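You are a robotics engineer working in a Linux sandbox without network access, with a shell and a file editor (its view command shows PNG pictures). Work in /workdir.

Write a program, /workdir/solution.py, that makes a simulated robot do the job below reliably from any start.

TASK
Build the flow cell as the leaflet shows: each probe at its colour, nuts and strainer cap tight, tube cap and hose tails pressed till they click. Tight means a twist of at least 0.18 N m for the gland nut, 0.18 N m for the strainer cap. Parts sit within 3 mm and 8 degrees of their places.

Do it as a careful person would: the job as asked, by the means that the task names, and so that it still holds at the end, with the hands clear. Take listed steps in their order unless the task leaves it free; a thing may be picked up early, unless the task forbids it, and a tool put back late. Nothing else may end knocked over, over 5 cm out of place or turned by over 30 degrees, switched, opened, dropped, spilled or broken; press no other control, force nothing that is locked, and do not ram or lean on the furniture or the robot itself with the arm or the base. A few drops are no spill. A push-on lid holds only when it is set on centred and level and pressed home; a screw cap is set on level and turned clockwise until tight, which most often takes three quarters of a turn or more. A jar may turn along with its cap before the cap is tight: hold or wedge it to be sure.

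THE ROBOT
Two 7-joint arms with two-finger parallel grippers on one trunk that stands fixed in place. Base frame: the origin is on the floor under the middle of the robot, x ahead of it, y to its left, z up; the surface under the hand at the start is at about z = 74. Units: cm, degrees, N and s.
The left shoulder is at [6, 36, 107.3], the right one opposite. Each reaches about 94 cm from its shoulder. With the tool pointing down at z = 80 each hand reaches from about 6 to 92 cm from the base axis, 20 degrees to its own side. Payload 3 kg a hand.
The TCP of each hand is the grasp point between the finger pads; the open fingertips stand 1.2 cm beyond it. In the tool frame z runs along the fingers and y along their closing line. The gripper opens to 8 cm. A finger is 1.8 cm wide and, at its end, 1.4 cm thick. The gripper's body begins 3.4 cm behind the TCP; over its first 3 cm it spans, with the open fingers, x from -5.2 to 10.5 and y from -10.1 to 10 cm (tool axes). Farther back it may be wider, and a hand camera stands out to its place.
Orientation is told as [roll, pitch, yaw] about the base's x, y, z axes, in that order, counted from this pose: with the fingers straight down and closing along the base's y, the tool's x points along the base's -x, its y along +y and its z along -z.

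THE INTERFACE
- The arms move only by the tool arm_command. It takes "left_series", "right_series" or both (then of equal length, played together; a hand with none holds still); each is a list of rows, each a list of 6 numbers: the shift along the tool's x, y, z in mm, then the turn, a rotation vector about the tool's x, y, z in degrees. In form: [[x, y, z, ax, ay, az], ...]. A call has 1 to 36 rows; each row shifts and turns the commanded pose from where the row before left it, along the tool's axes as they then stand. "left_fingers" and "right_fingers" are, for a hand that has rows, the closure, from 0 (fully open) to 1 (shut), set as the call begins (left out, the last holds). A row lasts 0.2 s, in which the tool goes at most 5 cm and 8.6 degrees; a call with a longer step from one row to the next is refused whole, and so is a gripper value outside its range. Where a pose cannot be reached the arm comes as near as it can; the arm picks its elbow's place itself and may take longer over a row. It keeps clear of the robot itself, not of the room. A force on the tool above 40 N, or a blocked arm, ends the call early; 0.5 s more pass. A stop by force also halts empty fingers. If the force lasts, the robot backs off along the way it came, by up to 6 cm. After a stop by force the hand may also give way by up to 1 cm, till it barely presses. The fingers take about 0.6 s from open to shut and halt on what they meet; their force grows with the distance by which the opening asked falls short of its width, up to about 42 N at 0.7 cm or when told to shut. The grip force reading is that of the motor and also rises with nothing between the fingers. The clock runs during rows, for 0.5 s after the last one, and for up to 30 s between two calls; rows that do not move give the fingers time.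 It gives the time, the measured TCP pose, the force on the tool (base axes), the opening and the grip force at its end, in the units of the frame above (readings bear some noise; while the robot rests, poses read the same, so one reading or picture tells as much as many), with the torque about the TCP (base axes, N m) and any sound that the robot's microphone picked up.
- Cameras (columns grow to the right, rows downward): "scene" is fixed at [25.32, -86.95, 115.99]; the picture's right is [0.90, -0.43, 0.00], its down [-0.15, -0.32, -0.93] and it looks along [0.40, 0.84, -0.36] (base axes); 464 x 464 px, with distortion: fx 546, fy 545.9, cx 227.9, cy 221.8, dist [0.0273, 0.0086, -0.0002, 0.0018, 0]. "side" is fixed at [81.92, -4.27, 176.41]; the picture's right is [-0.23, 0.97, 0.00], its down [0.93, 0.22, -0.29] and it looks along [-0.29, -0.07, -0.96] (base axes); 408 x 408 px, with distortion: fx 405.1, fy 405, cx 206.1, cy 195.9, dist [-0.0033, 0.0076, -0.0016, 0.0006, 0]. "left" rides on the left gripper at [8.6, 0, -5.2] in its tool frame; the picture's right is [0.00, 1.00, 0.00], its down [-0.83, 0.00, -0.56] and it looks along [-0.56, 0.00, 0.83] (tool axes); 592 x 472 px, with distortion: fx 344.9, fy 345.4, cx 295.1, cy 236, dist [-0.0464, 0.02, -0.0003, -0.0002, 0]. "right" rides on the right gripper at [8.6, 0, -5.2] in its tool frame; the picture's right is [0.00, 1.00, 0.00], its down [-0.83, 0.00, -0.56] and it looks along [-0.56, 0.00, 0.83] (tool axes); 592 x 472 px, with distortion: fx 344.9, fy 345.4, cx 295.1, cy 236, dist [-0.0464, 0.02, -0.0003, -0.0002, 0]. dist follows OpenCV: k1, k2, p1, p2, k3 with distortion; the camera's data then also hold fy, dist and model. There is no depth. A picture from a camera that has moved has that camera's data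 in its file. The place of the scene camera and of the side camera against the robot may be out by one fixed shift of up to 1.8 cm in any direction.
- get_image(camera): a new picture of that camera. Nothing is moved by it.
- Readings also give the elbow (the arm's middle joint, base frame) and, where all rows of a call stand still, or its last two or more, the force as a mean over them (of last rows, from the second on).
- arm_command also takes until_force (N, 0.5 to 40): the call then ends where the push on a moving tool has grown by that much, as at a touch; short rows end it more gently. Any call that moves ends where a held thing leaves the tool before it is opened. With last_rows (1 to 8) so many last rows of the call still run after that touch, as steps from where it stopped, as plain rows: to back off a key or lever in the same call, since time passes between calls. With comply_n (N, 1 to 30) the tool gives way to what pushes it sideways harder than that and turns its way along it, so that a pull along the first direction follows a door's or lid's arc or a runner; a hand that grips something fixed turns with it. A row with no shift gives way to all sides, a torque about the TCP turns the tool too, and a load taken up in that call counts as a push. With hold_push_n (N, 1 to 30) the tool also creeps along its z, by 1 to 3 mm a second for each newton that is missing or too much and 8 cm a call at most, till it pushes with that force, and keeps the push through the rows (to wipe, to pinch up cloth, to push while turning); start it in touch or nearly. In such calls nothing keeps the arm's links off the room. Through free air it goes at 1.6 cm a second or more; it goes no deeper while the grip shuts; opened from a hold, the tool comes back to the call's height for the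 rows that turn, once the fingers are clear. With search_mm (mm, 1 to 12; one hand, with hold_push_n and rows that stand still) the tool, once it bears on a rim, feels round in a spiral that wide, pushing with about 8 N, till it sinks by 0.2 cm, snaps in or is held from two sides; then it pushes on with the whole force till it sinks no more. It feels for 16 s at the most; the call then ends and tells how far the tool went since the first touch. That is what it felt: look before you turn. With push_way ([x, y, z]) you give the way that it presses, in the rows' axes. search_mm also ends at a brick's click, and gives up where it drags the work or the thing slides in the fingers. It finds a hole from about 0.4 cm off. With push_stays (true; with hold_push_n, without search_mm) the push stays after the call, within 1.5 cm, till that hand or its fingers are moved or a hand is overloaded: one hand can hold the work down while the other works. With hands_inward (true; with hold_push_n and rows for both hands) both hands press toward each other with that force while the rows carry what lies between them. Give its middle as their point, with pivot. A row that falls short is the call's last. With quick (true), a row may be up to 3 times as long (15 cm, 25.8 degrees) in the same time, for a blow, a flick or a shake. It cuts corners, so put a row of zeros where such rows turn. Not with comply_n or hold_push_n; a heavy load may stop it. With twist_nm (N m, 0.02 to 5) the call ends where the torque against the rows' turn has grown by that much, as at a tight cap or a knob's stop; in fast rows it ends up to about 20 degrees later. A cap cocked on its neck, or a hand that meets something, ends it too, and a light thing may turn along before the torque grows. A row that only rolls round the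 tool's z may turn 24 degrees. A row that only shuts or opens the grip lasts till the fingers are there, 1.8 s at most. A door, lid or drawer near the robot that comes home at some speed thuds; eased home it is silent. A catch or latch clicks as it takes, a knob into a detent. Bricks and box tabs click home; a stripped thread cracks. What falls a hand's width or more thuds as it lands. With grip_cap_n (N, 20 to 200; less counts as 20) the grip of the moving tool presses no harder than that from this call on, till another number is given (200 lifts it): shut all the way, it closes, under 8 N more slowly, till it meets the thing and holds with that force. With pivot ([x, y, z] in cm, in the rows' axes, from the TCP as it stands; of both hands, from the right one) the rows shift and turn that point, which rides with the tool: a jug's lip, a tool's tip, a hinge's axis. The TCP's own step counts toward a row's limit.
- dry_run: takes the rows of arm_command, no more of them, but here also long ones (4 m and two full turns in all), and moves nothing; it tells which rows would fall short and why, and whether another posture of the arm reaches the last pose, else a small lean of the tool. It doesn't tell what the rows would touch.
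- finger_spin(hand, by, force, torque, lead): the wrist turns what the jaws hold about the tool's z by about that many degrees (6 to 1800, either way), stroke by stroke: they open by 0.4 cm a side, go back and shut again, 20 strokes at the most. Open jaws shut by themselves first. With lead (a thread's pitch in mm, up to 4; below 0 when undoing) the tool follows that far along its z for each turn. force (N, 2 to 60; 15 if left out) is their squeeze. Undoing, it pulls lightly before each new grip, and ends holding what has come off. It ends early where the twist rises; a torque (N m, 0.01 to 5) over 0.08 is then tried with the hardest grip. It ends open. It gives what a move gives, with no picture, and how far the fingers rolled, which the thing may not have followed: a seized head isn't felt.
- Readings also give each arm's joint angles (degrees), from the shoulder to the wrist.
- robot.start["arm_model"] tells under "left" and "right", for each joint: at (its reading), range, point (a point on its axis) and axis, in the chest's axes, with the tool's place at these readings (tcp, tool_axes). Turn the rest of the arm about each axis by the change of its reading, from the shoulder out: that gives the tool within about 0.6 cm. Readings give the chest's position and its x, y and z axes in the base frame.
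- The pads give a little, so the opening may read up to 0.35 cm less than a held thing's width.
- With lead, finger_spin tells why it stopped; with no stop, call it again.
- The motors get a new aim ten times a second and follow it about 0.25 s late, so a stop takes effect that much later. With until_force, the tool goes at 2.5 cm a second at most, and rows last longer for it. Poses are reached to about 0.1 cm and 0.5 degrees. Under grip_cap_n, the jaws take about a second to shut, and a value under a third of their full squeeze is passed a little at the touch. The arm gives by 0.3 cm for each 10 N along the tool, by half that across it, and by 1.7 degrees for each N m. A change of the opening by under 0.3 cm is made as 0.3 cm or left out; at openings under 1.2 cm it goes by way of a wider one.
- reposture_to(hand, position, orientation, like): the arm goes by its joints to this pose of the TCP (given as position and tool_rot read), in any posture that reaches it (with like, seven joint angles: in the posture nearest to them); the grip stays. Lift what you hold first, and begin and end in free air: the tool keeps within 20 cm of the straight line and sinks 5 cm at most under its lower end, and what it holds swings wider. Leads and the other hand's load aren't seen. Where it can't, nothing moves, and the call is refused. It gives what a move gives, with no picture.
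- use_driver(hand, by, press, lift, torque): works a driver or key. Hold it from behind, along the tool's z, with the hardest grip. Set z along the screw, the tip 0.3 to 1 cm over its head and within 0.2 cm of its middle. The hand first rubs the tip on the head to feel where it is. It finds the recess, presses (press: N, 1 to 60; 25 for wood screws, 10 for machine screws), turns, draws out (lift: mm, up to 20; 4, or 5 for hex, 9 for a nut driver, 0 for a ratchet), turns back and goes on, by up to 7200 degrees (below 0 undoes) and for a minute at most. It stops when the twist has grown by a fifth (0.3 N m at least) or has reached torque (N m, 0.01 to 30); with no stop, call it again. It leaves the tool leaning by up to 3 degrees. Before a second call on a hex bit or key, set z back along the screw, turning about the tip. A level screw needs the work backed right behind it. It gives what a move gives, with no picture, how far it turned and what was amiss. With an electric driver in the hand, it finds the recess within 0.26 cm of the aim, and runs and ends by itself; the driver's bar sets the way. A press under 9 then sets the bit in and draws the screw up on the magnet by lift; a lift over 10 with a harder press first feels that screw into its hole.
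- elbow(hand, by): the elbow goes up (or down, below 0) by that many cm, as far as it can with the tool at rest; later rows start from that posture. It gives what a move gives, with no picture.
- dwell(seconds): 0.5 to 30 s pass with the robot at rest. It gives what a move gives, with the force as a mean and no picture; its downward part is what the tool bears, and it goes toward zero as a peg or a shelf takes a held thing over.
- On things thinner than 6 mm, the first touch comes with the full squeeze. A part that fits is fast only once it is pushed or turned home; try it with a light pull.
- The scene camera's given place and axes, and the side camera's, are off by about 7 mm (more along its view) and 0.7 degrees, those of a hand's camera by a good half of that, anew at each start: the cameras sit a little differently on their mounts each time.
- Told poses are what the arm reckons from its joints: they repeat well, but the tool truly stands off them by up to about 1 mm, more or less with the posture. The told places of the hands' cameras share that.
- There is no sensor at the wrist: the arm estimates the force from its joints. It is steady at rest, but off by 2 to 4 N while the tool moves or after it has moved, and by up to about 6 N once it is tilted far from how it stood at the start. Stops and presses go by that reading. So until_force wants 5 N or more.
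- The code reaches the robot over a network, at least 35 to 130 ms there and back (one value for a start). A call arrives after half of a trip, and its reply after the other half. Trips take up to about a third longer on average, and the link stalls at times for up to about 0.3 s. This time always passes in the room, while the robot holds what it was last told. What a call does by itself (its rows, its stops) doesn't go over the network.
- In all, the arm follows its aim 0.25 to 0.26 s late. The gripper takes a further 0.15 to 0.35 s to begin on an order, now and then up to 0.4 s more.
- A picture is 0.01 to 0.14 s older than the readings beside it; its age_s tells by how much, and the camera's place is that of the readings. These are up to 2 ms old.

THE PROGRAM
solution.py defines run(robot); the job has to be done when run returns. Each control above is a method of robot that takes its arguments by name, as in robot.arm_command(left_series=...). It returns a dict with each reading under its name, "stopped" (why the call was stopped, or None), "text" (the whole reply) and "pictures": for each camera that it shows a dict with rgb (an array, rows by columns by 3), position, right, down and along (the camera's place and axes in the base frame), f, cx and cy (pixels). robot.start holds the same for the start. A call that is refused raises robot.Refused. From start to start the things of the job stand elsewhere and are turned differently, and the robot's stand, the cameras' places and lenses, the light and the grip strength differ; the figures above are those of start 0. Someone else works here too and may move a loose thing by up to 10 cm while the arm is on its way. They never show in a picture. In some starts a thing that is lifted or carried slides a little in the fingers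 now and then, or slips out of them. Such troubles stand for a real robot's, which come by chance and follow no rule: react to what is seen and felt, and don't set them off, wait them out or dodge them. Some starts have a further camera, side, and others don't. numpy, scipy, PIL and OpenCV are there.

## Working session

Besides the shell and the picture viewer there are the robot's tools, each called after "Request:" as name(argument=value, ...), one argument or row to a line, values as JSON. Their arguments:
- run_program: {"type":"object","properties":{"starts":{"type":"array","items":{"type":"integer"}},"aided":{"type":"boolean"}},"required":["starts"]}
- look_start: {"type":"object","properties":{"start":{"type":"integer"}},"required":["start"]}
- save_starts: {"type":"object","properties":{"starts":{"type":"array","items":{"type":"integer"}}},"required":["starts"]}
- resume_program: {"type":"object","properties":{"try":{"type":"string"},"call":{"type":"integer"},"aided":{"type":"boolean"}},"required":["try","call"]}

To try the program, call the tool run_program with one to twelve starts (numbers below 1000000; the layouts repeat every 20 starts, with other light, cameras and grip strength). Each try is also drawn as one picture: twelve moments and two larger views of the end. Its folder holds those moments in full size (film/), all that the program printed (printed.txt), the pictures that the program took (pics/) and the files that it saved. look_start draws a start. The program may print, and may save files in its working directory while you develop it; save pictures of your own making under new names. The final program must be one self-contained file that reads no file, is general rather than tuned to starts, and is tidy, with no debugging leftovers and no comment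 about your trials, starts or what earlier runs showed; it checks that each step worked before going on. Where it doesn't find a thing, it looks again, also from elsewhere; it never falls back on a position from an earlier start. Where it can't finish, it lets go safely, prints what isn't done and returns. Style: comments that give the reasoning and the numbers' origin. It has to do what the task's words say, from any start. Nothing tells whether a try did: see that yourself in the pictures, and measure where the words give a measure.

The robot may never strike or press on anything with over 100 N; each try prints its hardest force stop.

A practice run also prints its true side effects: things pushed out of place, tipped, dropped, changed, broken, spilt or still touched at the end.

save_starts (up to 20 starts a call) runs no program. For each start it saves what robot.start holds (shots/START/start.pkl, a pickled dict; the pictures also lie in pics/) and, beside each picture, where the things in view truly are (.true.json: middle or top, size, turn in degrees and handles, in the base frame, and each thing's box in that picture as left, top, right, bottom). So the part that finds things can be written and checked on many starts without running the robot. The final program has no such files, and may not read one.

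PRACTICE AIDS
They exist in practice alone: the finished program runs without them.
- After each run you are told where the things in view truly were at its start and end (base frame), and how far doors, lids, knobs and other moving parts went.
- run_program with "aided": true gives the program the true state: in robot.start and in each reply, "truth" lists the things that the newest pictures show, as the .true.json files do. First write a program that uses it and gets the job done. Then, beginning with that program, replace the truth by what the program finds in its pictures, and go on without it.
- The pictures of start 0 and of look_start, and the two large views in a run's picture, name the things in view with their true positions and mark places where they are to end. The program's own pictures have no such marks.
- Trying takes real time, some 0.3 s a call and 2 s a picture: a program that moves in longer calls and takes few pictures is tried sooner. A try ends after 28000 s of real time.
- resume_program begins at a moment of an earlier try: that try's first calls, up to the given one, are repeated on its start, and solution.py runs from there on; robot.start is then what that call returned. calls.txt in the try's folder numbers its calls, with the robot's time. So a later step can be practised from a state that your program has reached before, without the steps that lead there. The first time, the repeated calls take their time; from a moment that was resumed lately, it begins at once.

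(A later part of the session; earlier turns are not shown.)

```bash
cd /workdir && wc -l src/*.py
```

```text
    99 src/10_head.py
   317 src/20_view.py
   130 src/30_bench.py
   324 src/40_parts.py
    74 src/45_close.py
   107 src/50_map.py
   317 src/60_arm.py
   356 src/70_plan.py
   468 src/80_job.py
  2192 total
```

```bash
cd /workdir && cat src/10_head.py src/20_view.py
```

```text
"""Builds the flow cell in the order of its leaflet.

All lengths are cm. A pose is a 4 x 4 matrix. The hand cameras find the things
by fitting outlines of their known shapes to edges in the pictures; a height
map of the bench tells which grasps are free; touch finishes each insertion.
The sizes of the parts, the block and the hand were measured from pictures.
"""
from collections import Counter
from copy import copy
from dataclasses import dataclass, field, replace
from functools import lru_cache, partial
from itertools import chain, groupby, permutations, product

import cv2
import numpy as np
from scipy.spatial.transform import Rotation

TABLE = 74.0
X, Y, Z = np.eye(3)
SIDE = {"left": 1, "right": -1}
FINGERS_DOWN = np.diag([-1.0, 1.0, -1.0])


class Failed(Exception):
    """A step did not work. The message says what was seen or felt; near is where a part may now be."""

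    def __init__(self, message, near=None):
        super().__init__(message)
        self.near = near


# ---------------------------------------------------------------- geometry

def norm(v):
    return float(np.linalg.norm(v))


def unit(v):
    v = np.asarray(v, float)
    return v / np.maximum(np.linalg.norm(v, axis=-1, keepdims=True), 1e-9)


def turn(axis, degrees=1.0):
    return Rotation.from_rotvec(np.multiply(axis, degrees), degrees=True).as_matrix()


def frame(place=(0, 0, 0), axes=np.eye(3)):
    pose = np.eye(4)
    pose[:3, :3], pose[:3, 3] = axes, place
    return pose


def flat(x, y, yaw, z=0.0):
    return frame((x, y, z), turn(Z, yaw))


def shifted(pose, by):
    return frame(pose[:3, 3] + by, pose[:3, :3])


def raised(pose, by):
    return shifted(pose, by * Z)


def inverse(pose):
    return frame(-pose[:3, :3].T @ pose[:3, 3], pose[:3, :3].T)


def moved(pose, points):
    return np.asarray(points, float) @ pose[:3, :3].T + pose[:3, 3]


def along(foot, axis):
    """The pose of a round part: its z runs from the foot up its axis."""
    axis = unit(axis)
    across = unit(np.cross(Z if abs(axis[2]) < 0.7 else Y, axis))
    return frame(foot, np.column_stack([across, np.cross(axis, across), axis]))


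def angle_between(a, b):
    return float(np.degrees(np.arccos(np.clip(unit(a) @ unit(b), -1, 1))))


def bearing(v):
    return float(np.degrees(np.arctan2(v[1], v[0])))


def wrapped(degrees):
    return (degrees + 180) % 360 - 180


def grid(*ranges):
    return np.stack(np.meshgrid(*ranges, indexing="ij"), -1).reshape(-1, len(ranges))


def spaced(low, high, step):
    return np.linspace(low, high, int(round((high - low) / step)) + 1)


# ------------------------------------------------------ pictures and edges

# An edge is looked for in a weighted sum of the channels, its "mark". The colours' weights
# add up to zero, so they are blind to shadows and to grey things.
MARKS = {
    "light": np.ones(3) / 3, "dark": -np.ones(3) / 3, "either": np.ones(3) / 3,
    "orange": unit((0.79, -0.22, -0.57)), "red": unit((0.82, -0.41, -0.41)),
    "yellow": unit((0.55, 0.25, -0.80)), "brass": unit((0.63, 0.13, -0.76)),
    "green": unit((-0.62, 0.77, -0.15)), "blue": unit((-0.62, -0.15, 0.77)),
    "purple": unit((-0.09, -0.66, 0.75)), "cyan": unit((-0.78, 0.18, 0.60)),
}
# An edge that may be either lighter or darker is found by chance more often.
WORTH = {"either": 0.4}
# The usual strength of each colour, as a share of the brightness.
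SATURATION = {"orange": 0.95, "red": 1.0, "yellow": 0.84, "brass": 0.66, "green": 0.54,
              "blue": 0.8, "purple": 0.5, "cyan": 0.12}
# The hand camera in the tool frame, as told; Arm.mount holds the true place.
TOLD_MOUNT = frame((8.656, 0, -5.237), np.array(
    [[0, 1, 0], [-0.82694, 0, -0.56230], [-0.56230, 0, 0.82694]]).T)
# Corners of a finger in the tool frame; y counts from the pad's face.
FINGER_HULL = np.array([(x, y, z) for x in (-1.0, 1.0) for y, z in (
    (0.0, 1.1), (1.45, 1.1), (0.0, -0.9), (1.2, -3.4), (3.0, -3.4))])


class View:
    """One picture of a hand camera, with the lens and the colour cast taken out."""

    def __init__(self, picture, mount, gap, offset=0.0):
        self.focal = np.array([picture["f"], picture["fy"]], np.float32)
        self.centre = np.array([picture["cx"], picture["cy"]], np.float32)
        lens = np.array([[picture["f"], 0, picture["cx"]],
                         [0, picture["fy"], picture["cy"]], [0, 0, 1]])
        self.size = picture["rgb"].shape[1::-1]
        maps = cv2.initUndistortRectifyMap(
            lens, np.array(picture["dist"]), None, lens, self.size, cv2.CV_32FC1)
        rgb = cv2.remap(picture["rgb"].astype(np.float32), *maps, cv2.INTER_CUBIC,
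                        borderMode=cv2.BORDER_REPLICATE)
        # Most of any picture is grey bench, so its median colour is the cast.
        coarse = cv2.resize(rgb, None, fx=0.125, fy=0.125, interpolation=cv2.INTER_AREA) + 1
        coarse = coarse[coarse.mean(2) >= np.median(coarse.mean(2))]
        self.rgb = rgb / np.median(coarse / coarse.mean(1, keepdims=True), axis=0)
        self.soft = cv2.GaussianBlur(self.rgb, (0, 0), 0.7)
        self.light = cv2.GaussianBlur(self.rgb.mean(2), (0, 0), 3)
        self.grain = np.diff(self.soft[::7], axis=1).reshape(-1, 3)
        axes = np.column_stack([picture["right"], picture["down"], picture["along"]])
        told = frame(np.add(picture["position"], offset), Rotation.from_matrix(axes).as_matrix())
        self.tool, self.gap, self.slopes, self.tints = told @ inverse(TOLD_MOUNT), gap, {}, {}
        self.set_mount(mount)

    def set_mount(self, mount):
        self.mount, self.pose = mount, self.tool @ mount
        self.eye, self.to_camera = self.pose[:3, 3], inverse(self.pose)
        self.scale = 0.85 * self.focal[0] / max(self.eye[2] - TABLE, 10)   # pixels a cm, roughly
        self.free = np.zeros(self.size[::-1], np.uint8)
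        self.free[4:-4, 4:-4] = 1
        for side in (1, -1):
            finger = (FINGER_HULL + Y * self.gap / 2) * (1, side, 1)
            self.paint(self.free, moved(self.tool, finger), 0)
        self.slopes.clear()

    def lens(self, in_camera):
        return in_camera[..., :2] / np.maximum(in_camera[..., 2:], 0.5) * self.focal + self.centre

    def project(self, points):
        return self.lens(moved(self.to_camera, points))

    def paint(self, image, corners, value):
        """Fills the picture of a convex body, as far as it is before the camera."""
        hull = cv2.convexHull(np.clip(self.project(corners), -2e4, 2e4).round().astype(np.int32))
        cv2.fillConvexPoly(image, hull, value)

    def without(self, parts):
        """The same picture with these parts masked."""
        view = copy(self)
        view.free, view.slopes = self.free.copy(), {}
        for part in parts:
            self.paint(view.free, part.skin(None, 0.12), 0)
        return view

    def at_height(self, pixel, z):
        ray = self.pose[:3, :3] @ np.append((pixel - self.centre) / self.focal, 1)
        return self.eye + ray * (z - self.eye[2]) / min(ray[2], -0.05)

    @staticmethod
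    def sample(image, pixels, how=cv2.INTER_LINEAR):
        flat_pixels = np.float32(pixels).reshape(-1, pixels.shape[-2], 2)
        values = cv2.remap(image, flat_pixels, None, how)
        return values.reshape(pixels.shape[:-1] + image.shape[2:])

    def sees(self, points):
        return self.sample(self.free, self.project(points), cv2.INTER_NEAREST) > 0

    def colour(self, points):
        """The median colour at those of the points that are in view, or None."""
        points = points[self.sees(points)]
        if len(points) < 3:
            return None
        return np.median(self.sample(self.soft, self.project(points)), axis=0)

    def tinted(self, mark):
        """1 where a pixel has this colour, -1 where it has not, and 0 where glare or shade hide it."""
        if mark not in self.tints:
            light, amount = self.soft.mean(2), self.soft @ np.float32(MARKS[mark])
            has = ((amount > 0.4 * SATURATION[mark] * (light + 6))
                   & (amount > 0.9 * np.linalg.norm(self.soft - light[..., None], axis=2)))
            self.tints[mark] = np.where(has, 1, -1 * ((self.soft.max(2) < 225) & (light > 22))).astype(np.int8)
        return self.tints[mark] * (self.free > 0)

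    def faint(self, mark, light):
        """The slope (levels a pixel) from which an edge counts: above shading and grain."""
        return 0.03 * SATURATION.get(mark, 1) * light + 1.5 * np.median(abs(self.grain @ MARKS[mark]))

    def slope(self, mark, blur):
        """The mark's gradient, squashed so that every clear edge has length 1, and the mask."""
        if (mark, blur) not in self.slopes:
            image = cv2.GaussianBlur(self.rgb @ np.float32(MARKS[mark]), (0, 0), blur)
            slope = np.dstack(np.gradient(image)[::-1])
            size = np.sqrt((slope ** 2).sum(2) + self.faint(mark, self.light) ** 2)
            self.slopes[mark, blur] = np.float32(np.dstack([slope * (self.free / size)[..., None], self.free]))
        return self.slopes[mark, blur]

    def nearest_edges(self, pixels, normals, mark, span):
        """Offset along each normal to the best edge within span pixels, and its clearness."""
        steps = np.arange(-span - 1, span + 1.01, 0.5)
        line = pixels[:, None] + steps[:, None] * normals[:, None]
        aside = (normals[:, ::-1] * (1, -1))[:, None]
        profile = sum(self.sample(self.soft, line + k * aside) for k in (-1, 0, 1)) @ MARKS[mark] / 3
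        rise, steps = profile[:, 2:] - profile[:, :-2], steps[1:-1]
        if mark == "either":
            rise = abs(rise)
        before, here, after = rise[:, :-2], rise[:, 1:-1], rise[:, 2:]
        faint = self.faint(mark, self.sample(self.light, pixels))[:, None] + 0.01
        clear = np.where((here > before) & (here >= after) & (here > 0),
                         here ** 2 / (here ** 2 + faint ** 2), 0)
        pick = np.arange(len(pixels)), np.argmax(
            clear * np.sqrt(abs(here)) * np.exp(-0.5 * (steps[1:-1] / span) ** 2), axis=1)
        bend = np.minimum(before[pick] - 2 * here[pick] + after[pick], -1e-6)
        offset = steps[1:-1][pick[1]] + np.clip(0.25 * (before - after)[pick] / bend, -0.5, 0.5)
        return offset, clear[pick]


# An outline is a function of the eye's place in a thing's own frame. It gives a list of
# (mark, points, normals); each normal stands on the plane through the eye and the edge
# and points to the side where the mark is higher.

def edge_normals(eye, points, tangents, brighter):
    normals = unit(np.cross(tangents, points - eye))
    return normals * np.where((normals * brighter).sum(1) < 0, -1, 1)[:, None]


def straight(start, end, brighter, step=0.5):
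    """Points, tangents and bright sides along a line, short of its corners."""
    start, end = np.array(start, float), np.array(end, float)
    count = max(2, int(norm(end - start) / step))
    points = start + (np.arange(count) + 1)[:, None] / (count + 1) * (end - start)
    return points, np.tile(end - start, (count, 1)), np.tile(np.array(brighter, float), (count, 1))


def rectangle(centre, half_x, half_y, inside, step=0.5):
    """The sides of a level rectangle; inside is 1 for a bright one and -1 for a dark one."""
    sides = []
    for out, run in ((half_x * X, half_y * Y), (half_y * Y, half_x * X)):
        sides += [straight(centre + k * out - run, centre + k * out + run, -k * inside * out, step)
                  for k in (1, -1)]
    return sides


def ring(centre, radius, inside, step=0.25):
    angles = np.linspace(0, 2 * np.pi, max(12, int(2 * np.pi * radius / step)), endpoint=False)
    out = np.column_stack([np.cos(angles), np.sin(angles), 0 * angles])
    return centre + radius * out, np.cross(Z, out), -inside * out


def rims(heights, radius):
    return np.vstack([ring(height * Z, radius, 1, 0.2)[0] for height in heights])


def joined(pieces):
    return tuple(np.vstack(part) for part in zip(*pieces))


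def box_entry(eye, points, low, high):
    """How far toward each point (1 = there) the sight line enters the box; inf if never."""
    way = np.where(abs(points - eye) < 1e-9, 1e-9, points - eye)
    a, b = (np.array(low) - eye) / way, (np.array(high) - eye) / way
    entry, leave = np.minimum(a, b).max(1), np.maximum(a, b).min(1)
    return np.where(entry < leave, entry, np.inf)


def drum_entry(eye, points, low, high, radius):
    """The same for a cylinder round the z axis."""
    way = np.where(abs(points - eye) < 1e-9, 1e-9, points - eye)
    square = (way[:, :2] ** 2).sum(1)
    middle = -(way[:, :2] @ eye[:2]) / square
    half = middle ** 2 - (eye[:2] @ eye[:2] - radius ** 2) / square
    root = np.sqrt(np.maximum(half, 0))
    a, b = (low - eye[2]) / way[:, 2], (high - eye[2]) / way[:, 2]
    entry = np.maximum(middle - root, np.minimum(a, b))
    leave = np.minimum(middle + root, np.maximum(a, b))
    return np.where((entry < leave) & (leave > 0), entry, np.inf)


def traced(outline, in_camera):
    """An outline as the camera has it: (mark, points, normals in the picture)."""
    return [(mark, points, unit((normals @ in_camera[:3, :3].T)[:, :2]))
            for mark, points, normals in outline(inverse(in_camera)[:3, 3]) if len(points)]


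def sweep(views, outline, pose, shifts, blur):
    """Edge agreement of a thing at each of the shifts from its pose; blur is in cm."""
    score = np.zeros(len(shifts))
    for view in views:
        in_camera = view.to_camera @ pose
        width = np.clip(round(2 * blur * view.focal[0] / norm(view.eye - (*pose[:2, 3], max(pose[2, 3], TABLE)))) / 2, 1.5, 5)
        steps = np.float32(shifts @ view.pose[:3, :3])[:, None]
        for mark, points, normals in traced(outline, in_camera):
            pixels = view.lens(np.float32(moved(in_camera, points)) + steps)
            slope = view.sample(view.slope(mark, width), pixels, cv2.INTER_NEAREST)
            agree = np.einsum("ijk,jk->ij", slope[..., :2], np.float32(normals))
            # A point in view that finds no edge counts against the place.
            agree = abs(agree) - 0.15 * slope[..., 2] if mark == "either" else agree
            score += WORTH.get(mark, 1.0) * (agree - 0.2 * slope[..., 2]).sum(1)
    return score


@dataclass
class Fit:
    values: np.ndarray
    found: float      # edge points that lie on an edge of the picture
    seen: float       # edge points that should

    @property
    def share(self):
        return self.found / max(self.seen, 1)

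    @property
    def evidence(self):
        """Found points speak for a pose, missing ones against it."""
        return self.found - 0.4 * self.seen


def fit_edges(sights, start, leeway, spans):
    """Gauss-Newton fit of outlines to edges, searching less widely in each round.

    A sight is (view, outline, pose in the camera as a function of the values, masked);
    leeway is how far each value is expected to be from its start. Two more unknowns take
    up the pixels by which blur makes bright areas grow and coloured ones shrink.
    """
    count = len(start)
    start, leeway = np.append(start, (0.0, -0.3)), np.append(leeway, (0.2, 0.2))
    values = start.copy()
    for span in spans:
        slopes, offsets, clears, worths = [], [], [], []
        for view, outline, pose_of, masked in sights:
            poses = [pose_of(values[:count] + nudge) for nudge in (0, *1e-3 * np.eye(count))]
            for mark, points, normals in traced(outline, poses[0]):
                pixels = view.lens(np.array([moved(pose, points) for pose in poses]))
                keep = view.sample(view.free, pixels[0], cv2.INTER_NEAREST) >= masked
                if not keep.any():
                    continue
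                pixels, normals = pixels[:, keep], normals[keep]
                grow = np.array({"light": (1, 0), "dark": (-1, 0), "either": (0, 0)}.get(mark, (0, 1)))
                offset, clear = view.nearest_edges(
                    pixels[0] - (grow @ values[count:]) * normals, normals, mark, span)
                slope = ((pixels[1:] - pixels[0]) * normals).sum(2).T / 1e-3
                slopes.append(np.column_stack([slope, np.tile(-grow, (len(slope), 1))]))
                offsets.append(offset)
                clears.append(clear)
                worths.append(np.full(len(clear), WORTH.get(mark, 1.0)))
        if not slopes:
            return Fit(values[:count], 0, 0)
        slope, offset, worth = np.vstack(slopes), np.hstack(offsets), np.hstack(worths)
        clear = worth * np.hstack(clears)
        step, scatter = 0 * values, max(0.5, span / 4)
        for _ in range(5):
            # Cauchy weights; neighbouring points err alike, so four count as one.
            weight = clear / (scatter ** 2 + (offset - slope @ step) ** 2) / 4
            step = np.linalg.solve(slope.T * weight @ slope + np.diag(leeway ** -2.0),
                                   slope.T @ (weight * offset) + (start - values) / leeway ** 2)
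        values += step
    return Fit(values[:count], float(clear @ np.exp(-0.5 * (offset - slope @ step) ** 2)), worth.sum())


def fit_pose(views, outline, pose_of, start, leeway, spans):
    """Fits a thing whose pose in the base frame is a function of the values."""
    return fit_edges([(view, outline, lambda v, c=view.to_camera: c @ pose_of(v), True)
                      for view in views], start, leeway, spans)


def peaks(scores, places, count, apart):
    """Indices of the best scores whose places lie apart."""
    scores, picked = np.array(scores), []
    while len(picked) < count and np.isfinite(scores.max()):
        picked.append(scores.argmax())
        scores[np.linalg.norm(places - places[picked[-1]], axis=1) < apart] = -np.inf
    return picked


def search_bench(views, outline, xs, ys, yaws):
    """The fit (x, y, yaw) of an outline somewhere within these bounds.

    A coarse pass over the whole range gives a few likely places; each is then tried finely.
    """
    def likely(xs, ys, yaws, blur, count):
        middle = np.array([np.mean(xs), np.mean(ys), 0])
        places = grid(xs, ys, [0])
        scores = np.array([sweep(views, outline, flat(*middle[:2], yaw), places - middle, blur)
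                           for yaw in yaws])
        return [(*places[k, :2], yaws[scores[:, k].argmax()]) for k in peaks(scores.max(0), places, count, 2)]

    near = spaced(-1.8, 1.8, 0.15)
    fine = [likely(x + near, y + near, yaw + spaced(-3, 3, 1), 0.14, 1)[0]
            for x, y, yaw in likely(spaced(*xs, 0.6), spaced(*ys, 0.6), spaced(*yaws, 3), 0.33, 6)]
    return max((fit_pose(views, outline, lambda v: flat(*v), place, (0.5, 0.5, 2), (4, 3, 2))
                for place in fine), key=lambda fit: fit.evidence)
```

```bash
cd /workdir && cat src/40_parts.py src/45_close.py
```

```text
# ------------------------------------------------------------------- parts

@dataclass(frozen=True)
class Kind:
    """A round part. Heights count from its foot, which is the end that goes in first."""
    name: str
    mark: str
    drums: tuple          # (from, to, radius, mark) of each cylinder that it is made of
    bores: tuple          # radii of the openings in its foot and its top
    tips: float           # how far down it the fingertips may go, so that it can still be seated
    across: float = 0.0   # where it is held crosswise, so that the other hand can take its top
    alike: bool = False   # whether its ends are alike

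    @property
    def length(self):
        return max(drum[1] for drum in self.drums)

    @property
    def radius(self):
        return max(drum[2] for drum in self.drums)

    @property
    def stubby(self):
        """Stubby parts stand safely on either end."""
        return self.length < 3.5 * self.radius

    def outline(self, eye):
        """Its silhouette, and the opening that faces the eye."""
        groups = {}
        for low, high, radius, mark in self.drums:
            pieces = [ring(height * Z, radius, 1, 0.2) for height in (low, high)]
            aside = np.degrees(np.arccos(min(1, radius / max(norm(eye[:2]), 1e-6))))
            for out in (turn(Z, bearing(eye) + aside)[:, 0], turn(Z, bearing(eye) - aside)[:, 0]):
                pieces.append(straight(radius * out + low * Z, radius * out + high * Z, -out, 0.2))
            groups.setdefault(mark, []).extend(pieces)
        outline = []
        for mark, pieces in groups.items():
            points, tangents, inward = joined(pieces)
            normals = edge_normals(eye, points, tangents, inward)
            # On the silhouette, the mark is seen just to one side of the point and not to the other.
            own = np.array([drum[3] == mark for drum in self.drums] + [False])
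            sides = [own[self.first_drum(eye, points + k * 0.03 * normals)] for k in (1, -1)]
            keep = sides[0] != sides[1]
            if mark:
                outline.append((mark, points[keep], (normals * np.where(sides[0], 1, -1)[:, None])[keep]))
        for height, bore, out in zip((0, self.length), self.bores, (-Z, Z)):
            if bore and angle_between(eye - height * Z, out) < 72:
                points, tangents, brighter = ring(height * Z, bore, -1, 0.2)
                outline.append(("light", points, edge_normals(eye, points, tangents, brighter)))
        return outline

    def first_drum(self, eye, points):
        """Which drum the sight line through each point meets first; -1 for none."""
        entries = np.array([drum_entry(eye, points, *drum[:3]) for drum in self.drums])
        return np.where(np.isfinite(entries.min(0)), entries.argmin(0), -1)

    def skin(self, mark=None, swell=0.0, step=0.3):
        """Points all over it, or over the drums with this mark."""
        return np.vstack([ring(height * Z, radius + swell, 1, step)[0]
                          for low, high, radius, drum_mark in self.drums if mark in (None, drum_mark)
                          for height in spaced(low - swell, high + swell, step)])


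def probe(colour):
    """A black shaft with a steel band, then a flange and a body in its colour, then a steel plug."""
    shaft = (0, 0.2, 0.42, "dark"), (0.2, 0.45, 0.6, "dark"), (0.45, 0.95, 0.6, ""), (0.95, 4.3, 0.6, "dark")
    head = (4.3, 4.55, 1.0, colour), (4.55, 8.2, 0.75, colour), (8.2, 8.9, 0.5, "")
    return Kind(colour + " probe", colour, shaft + head, (0, 0), 5.8, 3.0)


SEAL = Kind("seal", "orange", ((0, 1.6, 0.85, "orange"),), (0.66, 0.66), 0.77, alike=True)
PROBES = {colour: probe(colour) for colour in ("blue", "yellow", "red")}
NUT = Kind("nut", "dark", ((0, 2.6, 1.6, "dark"),), (1.3, 0.82), 1.45)
SCREEN = Kind("screen", "either", ((0, 5.4, 0.9, "either"),), (0.73, 0.73), 4.0, 2.3, alike=True)
CAP = Kind("strainer cap", "green", ((0, 3.07, 1.7, "green"), (3.07, 3.2, 1.57, "green")), (1.42, 0), 2.1)
TUBE = Kind("sight tube", "cyan",
            ((0, 0.15, 0.85, "either"), (0.15, 2.6, 1.0, "either"), (2.6, 9.6, 1.0, "cyan")), (0, 0), 7.3, 4.8)
FLOAT = Kind("float", "purple", ((0, 1.8, 0.45, "purple"), (0.12, 1.68, 0.55, "purple")), (0, 0), 0.85, alike=True)
LID = Kind("tube cap", "light", ((0, 1.38, 1.35, "light"), (1.38, 1.5, 1.23, "light")), (1.03, 0), 0.35)
TAIL = Kind("hose tail", "brass",
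            ((0, 1.15, 0.5, "brass"), (1.15, 2.3, 0.9, "brass"), (2.3, 4.4, 0.45, "brass")), (0, 0), 2.6, 1.45)
DELICATE = (SEAL, SCREEN, FLOAT)     # gripped with the least force
KINDS = (*PROBES.values(), SEAL, CAP, FLOAT, TAIL, TUBE, NUT, LID, SCREEN)


@dataclass(eq=False)
class Part:
    kind: Kind
    pose: np.ndarray
    fit: Fit = None
    sunk: float = -1.0    # below this height on it, it is hidden inside a port

    @property
    def axis(self):
        return self.pose[:3, 2]

    def at(self, height):
        return self.pose[:3, 3] + height * self.axis

    @property
    def middle(self):
        return self.at(self.kind.length / 2)

    @property
    def upright(self):
        return self.axis[2] > 0.9

    @property
    def lying(self):
        return abs(self.axis[2]) < 0.9

    def skin(self, *args):
        points = self.kind.skin(*args)
        return moved(self.pose, points[points[:, 2] > self.sunk])

    def outline(self, eye):
        return [(mark, points[points[:, 2] > self.sunk], normals[points[:, 2] > self.sunk])
                for mark, points, normals in self.kind.outline(eye)]

    def placed(self, pose, fit=None):
        return Part(self.kind, pose, fit, self.sunk)

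    def carried(self, by):
        return self.placed(by @ self.pose, self.fit)

    def reversed(self):
        return self.placed(along(self.at(self.kind.length), -self.axis), self.fit)


def refit(views, part, leeway, spans, pivot=None):
    """The part fitted anew; leeway is for shifts (base axes) and tilts about a height on it."""
    pivot = part.kind.length / 2 if pivot is None else pivot
    level = along(part.at(pivot), part.axis)

    def pose_of(v):
        return shifted(level, v[:3]) @ frame(axes=turn((v[3], v[4], 0))) @ frame(-pivot * Z)

    fit = fit_pose(views, part.outline, pose_of, np.zeros(5), leeway, spans)
    return part.placed(pose_of(fit.values), fit)


def overlap(views, part):
    """How well a coloured part's silhouette and the patch of its colour agree, from 0 to 1.

    Edges alone can be matched by a wrong pose. Colour that lies over 0.6 cm outside is not
    counted, as it may be a neighbour's; nor is a margin of one pixel, nor an opening.
    """
    kind, agreeing, wrong = part.kind, 0, 0
    if kind.mark not in SATURATION or kind is TUBE:
        return 1.0
    for view in views:
        inner, outer, ignored = (np.zeros_like(view.free) for _ in range(3))
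        for low, high, radius, mark in kind.drums:
            if high > part.sunk:
                ends = [max(low, part.sunk), high]
                view.paint(inner if mark == kind.mark else ignored, moved(part.pose, rims(ends, radius)), 1)
                view.paint(outer, moved(part.pose, rims(np.add(ends, (-0.6, 0.6)), radius + 0.6)), 1)
        for height, bore, out in zip((0, kind.length), kind.bores, (-1, 1)):
            if bore and (view.eye - part.at(height)) @ part.axis * out > 0:
                view.paint(ignored, moved(part.pose, rims([height], bore)), 1)
        ignored |= cv2.morphologyEx(inner, cv2.MORPH_GRADIENT, np.ones((3, 3), np.uint8))
        tint = view.tinted(kind.mark) * (outer > ignored)
        agreeing += np.sum(tint[inner > 0] > 0)
        wrong += np.sum(tint[inner > 0] < 0) + np.sum(tint[inner == 0] > 0)
    return agreeing / max(agreeing + wrong, 1)


def merit(views, part):
    """What speaks for a fitted pose, against other poses of the same part."""
    return part.fit.evidence - 2 * part.fit.seen * (1 - overlap(views, part))


def plainest(views, parts):
    """The first of these fitted poses, unless a later one is clearly better."""
    best = parts[0]
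    for other in parts[1:]:
        if merit(views, other) > merit(views, best) + 0.1 * best.fit.seen:
            best = other
    return best


def looks_right(view, part):
    """Whether the part's own colour shows where it should; None if that is out of view."""
    kind = part.kind
    own, around = part.skin(kind.mark, -0.2), [ring(part.middle, kind.radius + 1.5, 1)[0]]
    low, high = (0, 0.75) if kind is NUT else (1.05, 9)
    # The screen is as grey as the bench: upright it shows a black bore, lying a bright ridge.
    if kind is SCREEN and part.lying:
        own = np.array([part.at(height) for height in spaced(0.8, 4.6, 0.2)])
        aside = 0.85 * unit(np.cross(part.axis, part.middle - view.eye))
        around, low = [own + aside, own - aside], 1.12
    elif kind is SCREEN:
        own, low, high = ring(part.middle + kind.length / 2 * Z, 0.35, 1)[0], 0, 0.55
    own, *around = (view.colour(points) for points in (own, *around))
    if own is None or any(colour is None for colour in around):
        return None
    tint = own / (own.mean() + 3) - own.mean() / (own.mean() + 3)
    if kind.mark in SATURATION:
        nearest = max(SATURATION, key=lambda mark: MARKS[mark] @ tint)
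        return nearest == kind.mark and 0.5 < norm(tint) / SATURATION[kind.mark] < 2
    return (norm(tint) < (0.09 if low else 0.25)
            and all(low < own.mean() / colour.mean() < high for colour in around))


def plausible(views, part):
    votes = [vote for vote in (looks_right(view, part) for view in views) if vote is not None]
    return part.fit.share > 0.42 and sum(votes) >= max(1, len(votes) / 2) and overlap(views, part) > 0.5


def rest_axes(kind):
    """The ways in which a part can rest: upright, upside down, or lying in any direction."""
    headings = np.arange(0, 180 if kind.alike and kind.stubby else 360, 20 if kind.stubby else 10)
    return [Z, *[-Z] * (kind.stubby and not kind.alike), *(turn(Z, h)[:, 0] for h in headings)]


def best_rest(views, kind, floor_at, middle_for, reach):
    """The resting pose that best explains the pictures; middle_for(axis) says where to try."""
    shifts = grid(spaced(-reach, reach, 0.15), spaced(-reach, reach, 0.15), [0])
    scores, tried = [], []
    for axis in rest_axes(kind):
        pose = along(middle_for(axis) - kind.length / 2 * axis, axis)
        swept = sweep(views, kind.outline, pose, shifts, 0.11)
        scores.append(swept.max())
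        tried.append(Part(kind, shifted(pose, shifts[swept.argmax()])))
    # Lying poses that differ by over 40 degrees are tried, and the best also end for end.
    axes = np.array([part.axis for part in tried])
    scores = np.where(abs(axes[:, 2]) < 0.5, scores, -np.inf)
    lying = peaks(scores, axes, 3, 0.7) + peaks(np.where(axes @ axes[scores.argmax()] < -0.7, scores, -np.inf), axes, 1, 1)
    fitted = []
    for part in (part for k, part in enumerate(tried) if k in lying or not part.lying):
        for _ in range(2):
            lowest = part.middle[2] - (kind.radius if part.lying else kind.length / 2)
            part = Part(kind, raised(part.pose, floor_at(part.middle) - lowest))
            part = refit(views, part, (0.3, 0.3, 0.25, 9, 9) if part.lying else (0.3, 0.3, 0.1, 1, 1), (5, 3, 2))
        fitted.append(part)
    return max((part for part in fitted if plausible(views, part)), key=lambda part: merit(views, part), default=None)


def telltales(view, kind):
    """Masks of what could belong to such a part, each with the height on it of the patch's middle."""
    scale = view.scale
    smooth = cv2.GaussianBlur(view.rgb, (0, 0), 2.2 if kind is TUBE else 1.1)
    light = smooth.mean(2)

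    def opened(image, width):
        disc = cv2.getStructuringElement(cv2.MORPH_ELLIPSE, (max(2, int(width * scale)),) * 2)
        return cv2.morphologyEx(np.float32(image), cv2.MORPH_OPEN, disc)

    if kind.mark in SATURATION:
        amount = smooth @ MARKS[kind.mark]
        mask = ((amount > 0.5 * SATURATION[kind.mark] * (light + 6))
                & (amount > 0.96 * np.linalg.norm(smooth - light[..., None], axis=2)))
        heights = [height for drum in kind.drums if drum[3] == kind.mark for height in drum[:2]]
        return [(opened(mask, 0.6 if kind is TUBE else 0.2), (min(heights) + max(heights)) / 2)]
    # Grey parts are told by their contrast to the median over some 10 cm round them.
    small = np.clip(cv2.resize(light, None, fx=0.25, fy=0.25), 0, 255).astype(np.uint8)
    ground = cv2.resize(cv2.medianBlur(small, int(scale * 1.3) * 2 + 1), view.size)
    if kind is SCREEN:
        return [(opened(light < 0.5 * ground, 0.5), kind.length),
                (opened(light > 1.2 * opened(light, 1.8), 0.5), kind.length / 2)]
    mask = opened(light < 0.7 * ground, 1.5) if kind is NUT else opened(light > 1.1 * ground, 1.0)
    return [(mask, kind.length / 2)]


def patch_middles(view, mask):
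    _, _, stats, middles = cv2.connectedComponentsWithStats(np.uint8(mask))
    areas = stats[1:, cv2.CC_STAT_AREA] / view.scale ** 2
    return [middles[1 + k] for k in np.argsort(-areas) if 0.25 < areas[k] < 60]


def showing(views, place):
    """The three nearest views of a place; from beyond 50 cm the parts are too small."""
    near = [view for view in views if view.sees(place[None])[0] and norm(view.eye - place) < 50]
    return sorted(near, key=lambda view: norm(view.eye - place))[:3]


def find_parts(views, wanted, bench, known=(), on_block=False):
    """Loose parts other than the known ones; wanted tells how many of each kind there can be."""
    areas = {view: bench.open_area(view, on_block) for view in views}
    found = []

    def explain(part):
        for view, area in areas.items():
            view.paint(area, part.skin(None, 0.15), 0)

    def rest_under(view, pixel, kind, height):
        def middle_for(axis, level):
            above = {1: height, -1: kind.length - height}.get(round(axis[2]), kind.radius)
            floor = level or bench.floor_at(view.at_height(pixel, TABLE + 0.3 + above))
            return view.at_height(pixel, floor + above) + (kind.length / 2 - height) * axis

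        # On the block, the line of sight may meet any of its levels.
        levels = [level for level in BLOCK_LEVELS if on_block and any(
            abs(bench.floor_at(middle_for(axis, level)) - level) < 0.3 for axis in (X, -X, Y, -Y, Z))]
        near = showing(views, middle_for(Z, None)) or [view]
        rests = (best_rest(near, kind, bench.floor_at, partial(middle_for, level=level), 1.5) for level in (None, *levels))
        return max(filter(None, rests), key=lambda part: merit(near, part), default=None)

    for part in known:
        explain(part)
    for kind in (kind for kind in KINDS if wanted.get(kind)):
        candidates = []
        masks = [(view, *telltale) for view in views for telltale in telltales(view, kind)]
        for view, mask, height in sorted(masks, key=lambda entry: -entry[2]):
            if sum(part.fit.share > 0.6 and part.upright for part in candidates) >= wanted[kind]:
                break
            tried = []
            # Patches are taken anew after each find, so that touching parts come apart.
            while fresh := [pixel for pixel in patch_middles(view, mask * areas[view])
                            if all(norm(pixel - old) > 6 for old in tried)
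                            and bench.covers(view.at_height(pixel, TABLE + 1))]:
                tried.append(fresh[0])
                if part := rest_under(view, fresh[0], kind, height):
                    candidates.append(part)
                    explain(part)
        kept = []
        for part in sorted(candidates, key=lambda part: -part.fit.evidence):
            if all(norm(part.middle - other.middle) > 0.7 * (kind.radius + other.kind.radius)
                   for other in (*known, *found, *kept)):
                kept.append(part)
        found += kept[:wanted[kind]]
    return found


def relocate(views, part):
    """A loose part measured from close by, or None if it is no longer there like that."""
    shifts = grid(spaced(-1.2, 1.2, 0.1), spaced(-1.2, 1.2, 0.1), [0])
    tried = []
    for heading in (0, -10, 10, -20, 20) if part.lying else (0,):
        turned = part.carried(frame(part.middle, turn(Z, heading)) @ frame(-part.middle))
        scores = sweep(views, part.outline, turned.pose, shifts, 0.08)
        tried.append((scores.max(), turned.carried(frame(shifts[scores.argmax()]))))
    part = max(tried, key=lambda pair: pair[0])[1]
    leeway = (0.3, 0.3, 0.12, 4, 4) if part.lying else (0.3, 0.3, 0.05, 1, 1)
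    part = refit(views, part, leeway, (6, 4, 3, 2))
    return part if plausible(views, part) else None


def refit_held(view, held):
    """A part measured in the fingers, in the tool frame.

    The pads leave it free only to slide and to swing in their own plane. A slide along the
    line of sight hardly shows in one picture, so it is taken to slide the way it hangs.
    """
    pivot = held.at(np.clip((0.5 * Z - held.at(0)) @ held.axis, 0, held.kind.length))
    down = -view.tool[2, :3]
    # The pads shade the part's sides, so a strip of 0.25 beside each is left out.
    view = copy(view)
    view.gap -= 0.5
    view.set_mount(view.mount)

    def slid(v):
        return frame(pivot + v[0] * down + v[1] * np.cross(Y, down) + v[2] * Y, turn(Y, v[3])) @ frame(-pivot) @ held.pose

    def outline(eye):
        # Against the bench the white cap may be the darker of the two.
        return [("either" if held.kind is LID else mark, *edge) for mark, *edge in held.outline(eye)]

    def fitted(slide, swing):
        leeway = (0.3, 0.02, 0.02, 1) if held.kind.stubby else (0.3, 0.03 + 0.1 * abs(held.axis[0]), 0.02, 3)
        fit = fit_pose([view], outline, lambda v: view.tool @ slid(v), (slide, 0, 0, swing), leeway, (6, 4, 3, 2))
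        return held.placed(slid(fit.values), fit)

    slides, swings = spaced(-0.8, 2.0, 0.05), spaced(-30, 30, 10 if held.kind.stubby else 3)
    scores = np.array([sweep([view], outline, view.tool @ slid((0, 0, 0, swing)), -slides[:, None] * Z, 0.06)
                       for swing in swings])
    swing, slide = np.unravel_index(scores.argmax(), scores.shape)
    # The plainer explanation stands unless the next one is clearly better.
    best = fitted(0, 0)
    for other in (fitted(slides[scores[len(swings) // 2].argmax()], 0), fitted(slides[slide], swings[swing])):
        if other.fit.evidence > best.fit.evidence + 0.1 * best.fit.seen:
            best = other
    return best if best.fit.share > 0.35 else held


def find_in_port(views, part, depth):
    """A part at its place in a port, or up to depth above it; None if it is not there."""
    shifts = grid([0], [0], spaced(-0.2, depth, 0.1))
    scores = sweep(views, part.outline, part.pose, shifts, 0.08)
    fits = [refit(views, part.placed(raised(part.pose, rise)), (0.04, 0.04, 0.3, 1.5, 1.5), (6, 4, 3, 2))
            for rise in (0, shifts[scores.argmax(), 2])]
    return max((fit for fit in fits if plausible(views, fit)), key=lambda fit: fit.fit.evidence, default=None)


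def refit_block(views, block, near):
    """The block fitted to its edges within 9 cm of a place on it, where the camera errs alike."""
    def outline(eye):
        (mark, points, normals), = block_outline(eye, 0.3)
        keep = np.linalg.norm(points - near, axis=1) < 9
        return [(mark, points[keep], normals[keep])]

    def pose_of(v):
        return block @ frame(near) @ flat(*v) @ frame(-np.array(near))

    fit = fit_pose(views, outline, pose_of, np.zeros(3), (0.3, 0.3, 0.4), (10, 6, 4, 3, 2))
    return pose_of(fit.values), fit
```

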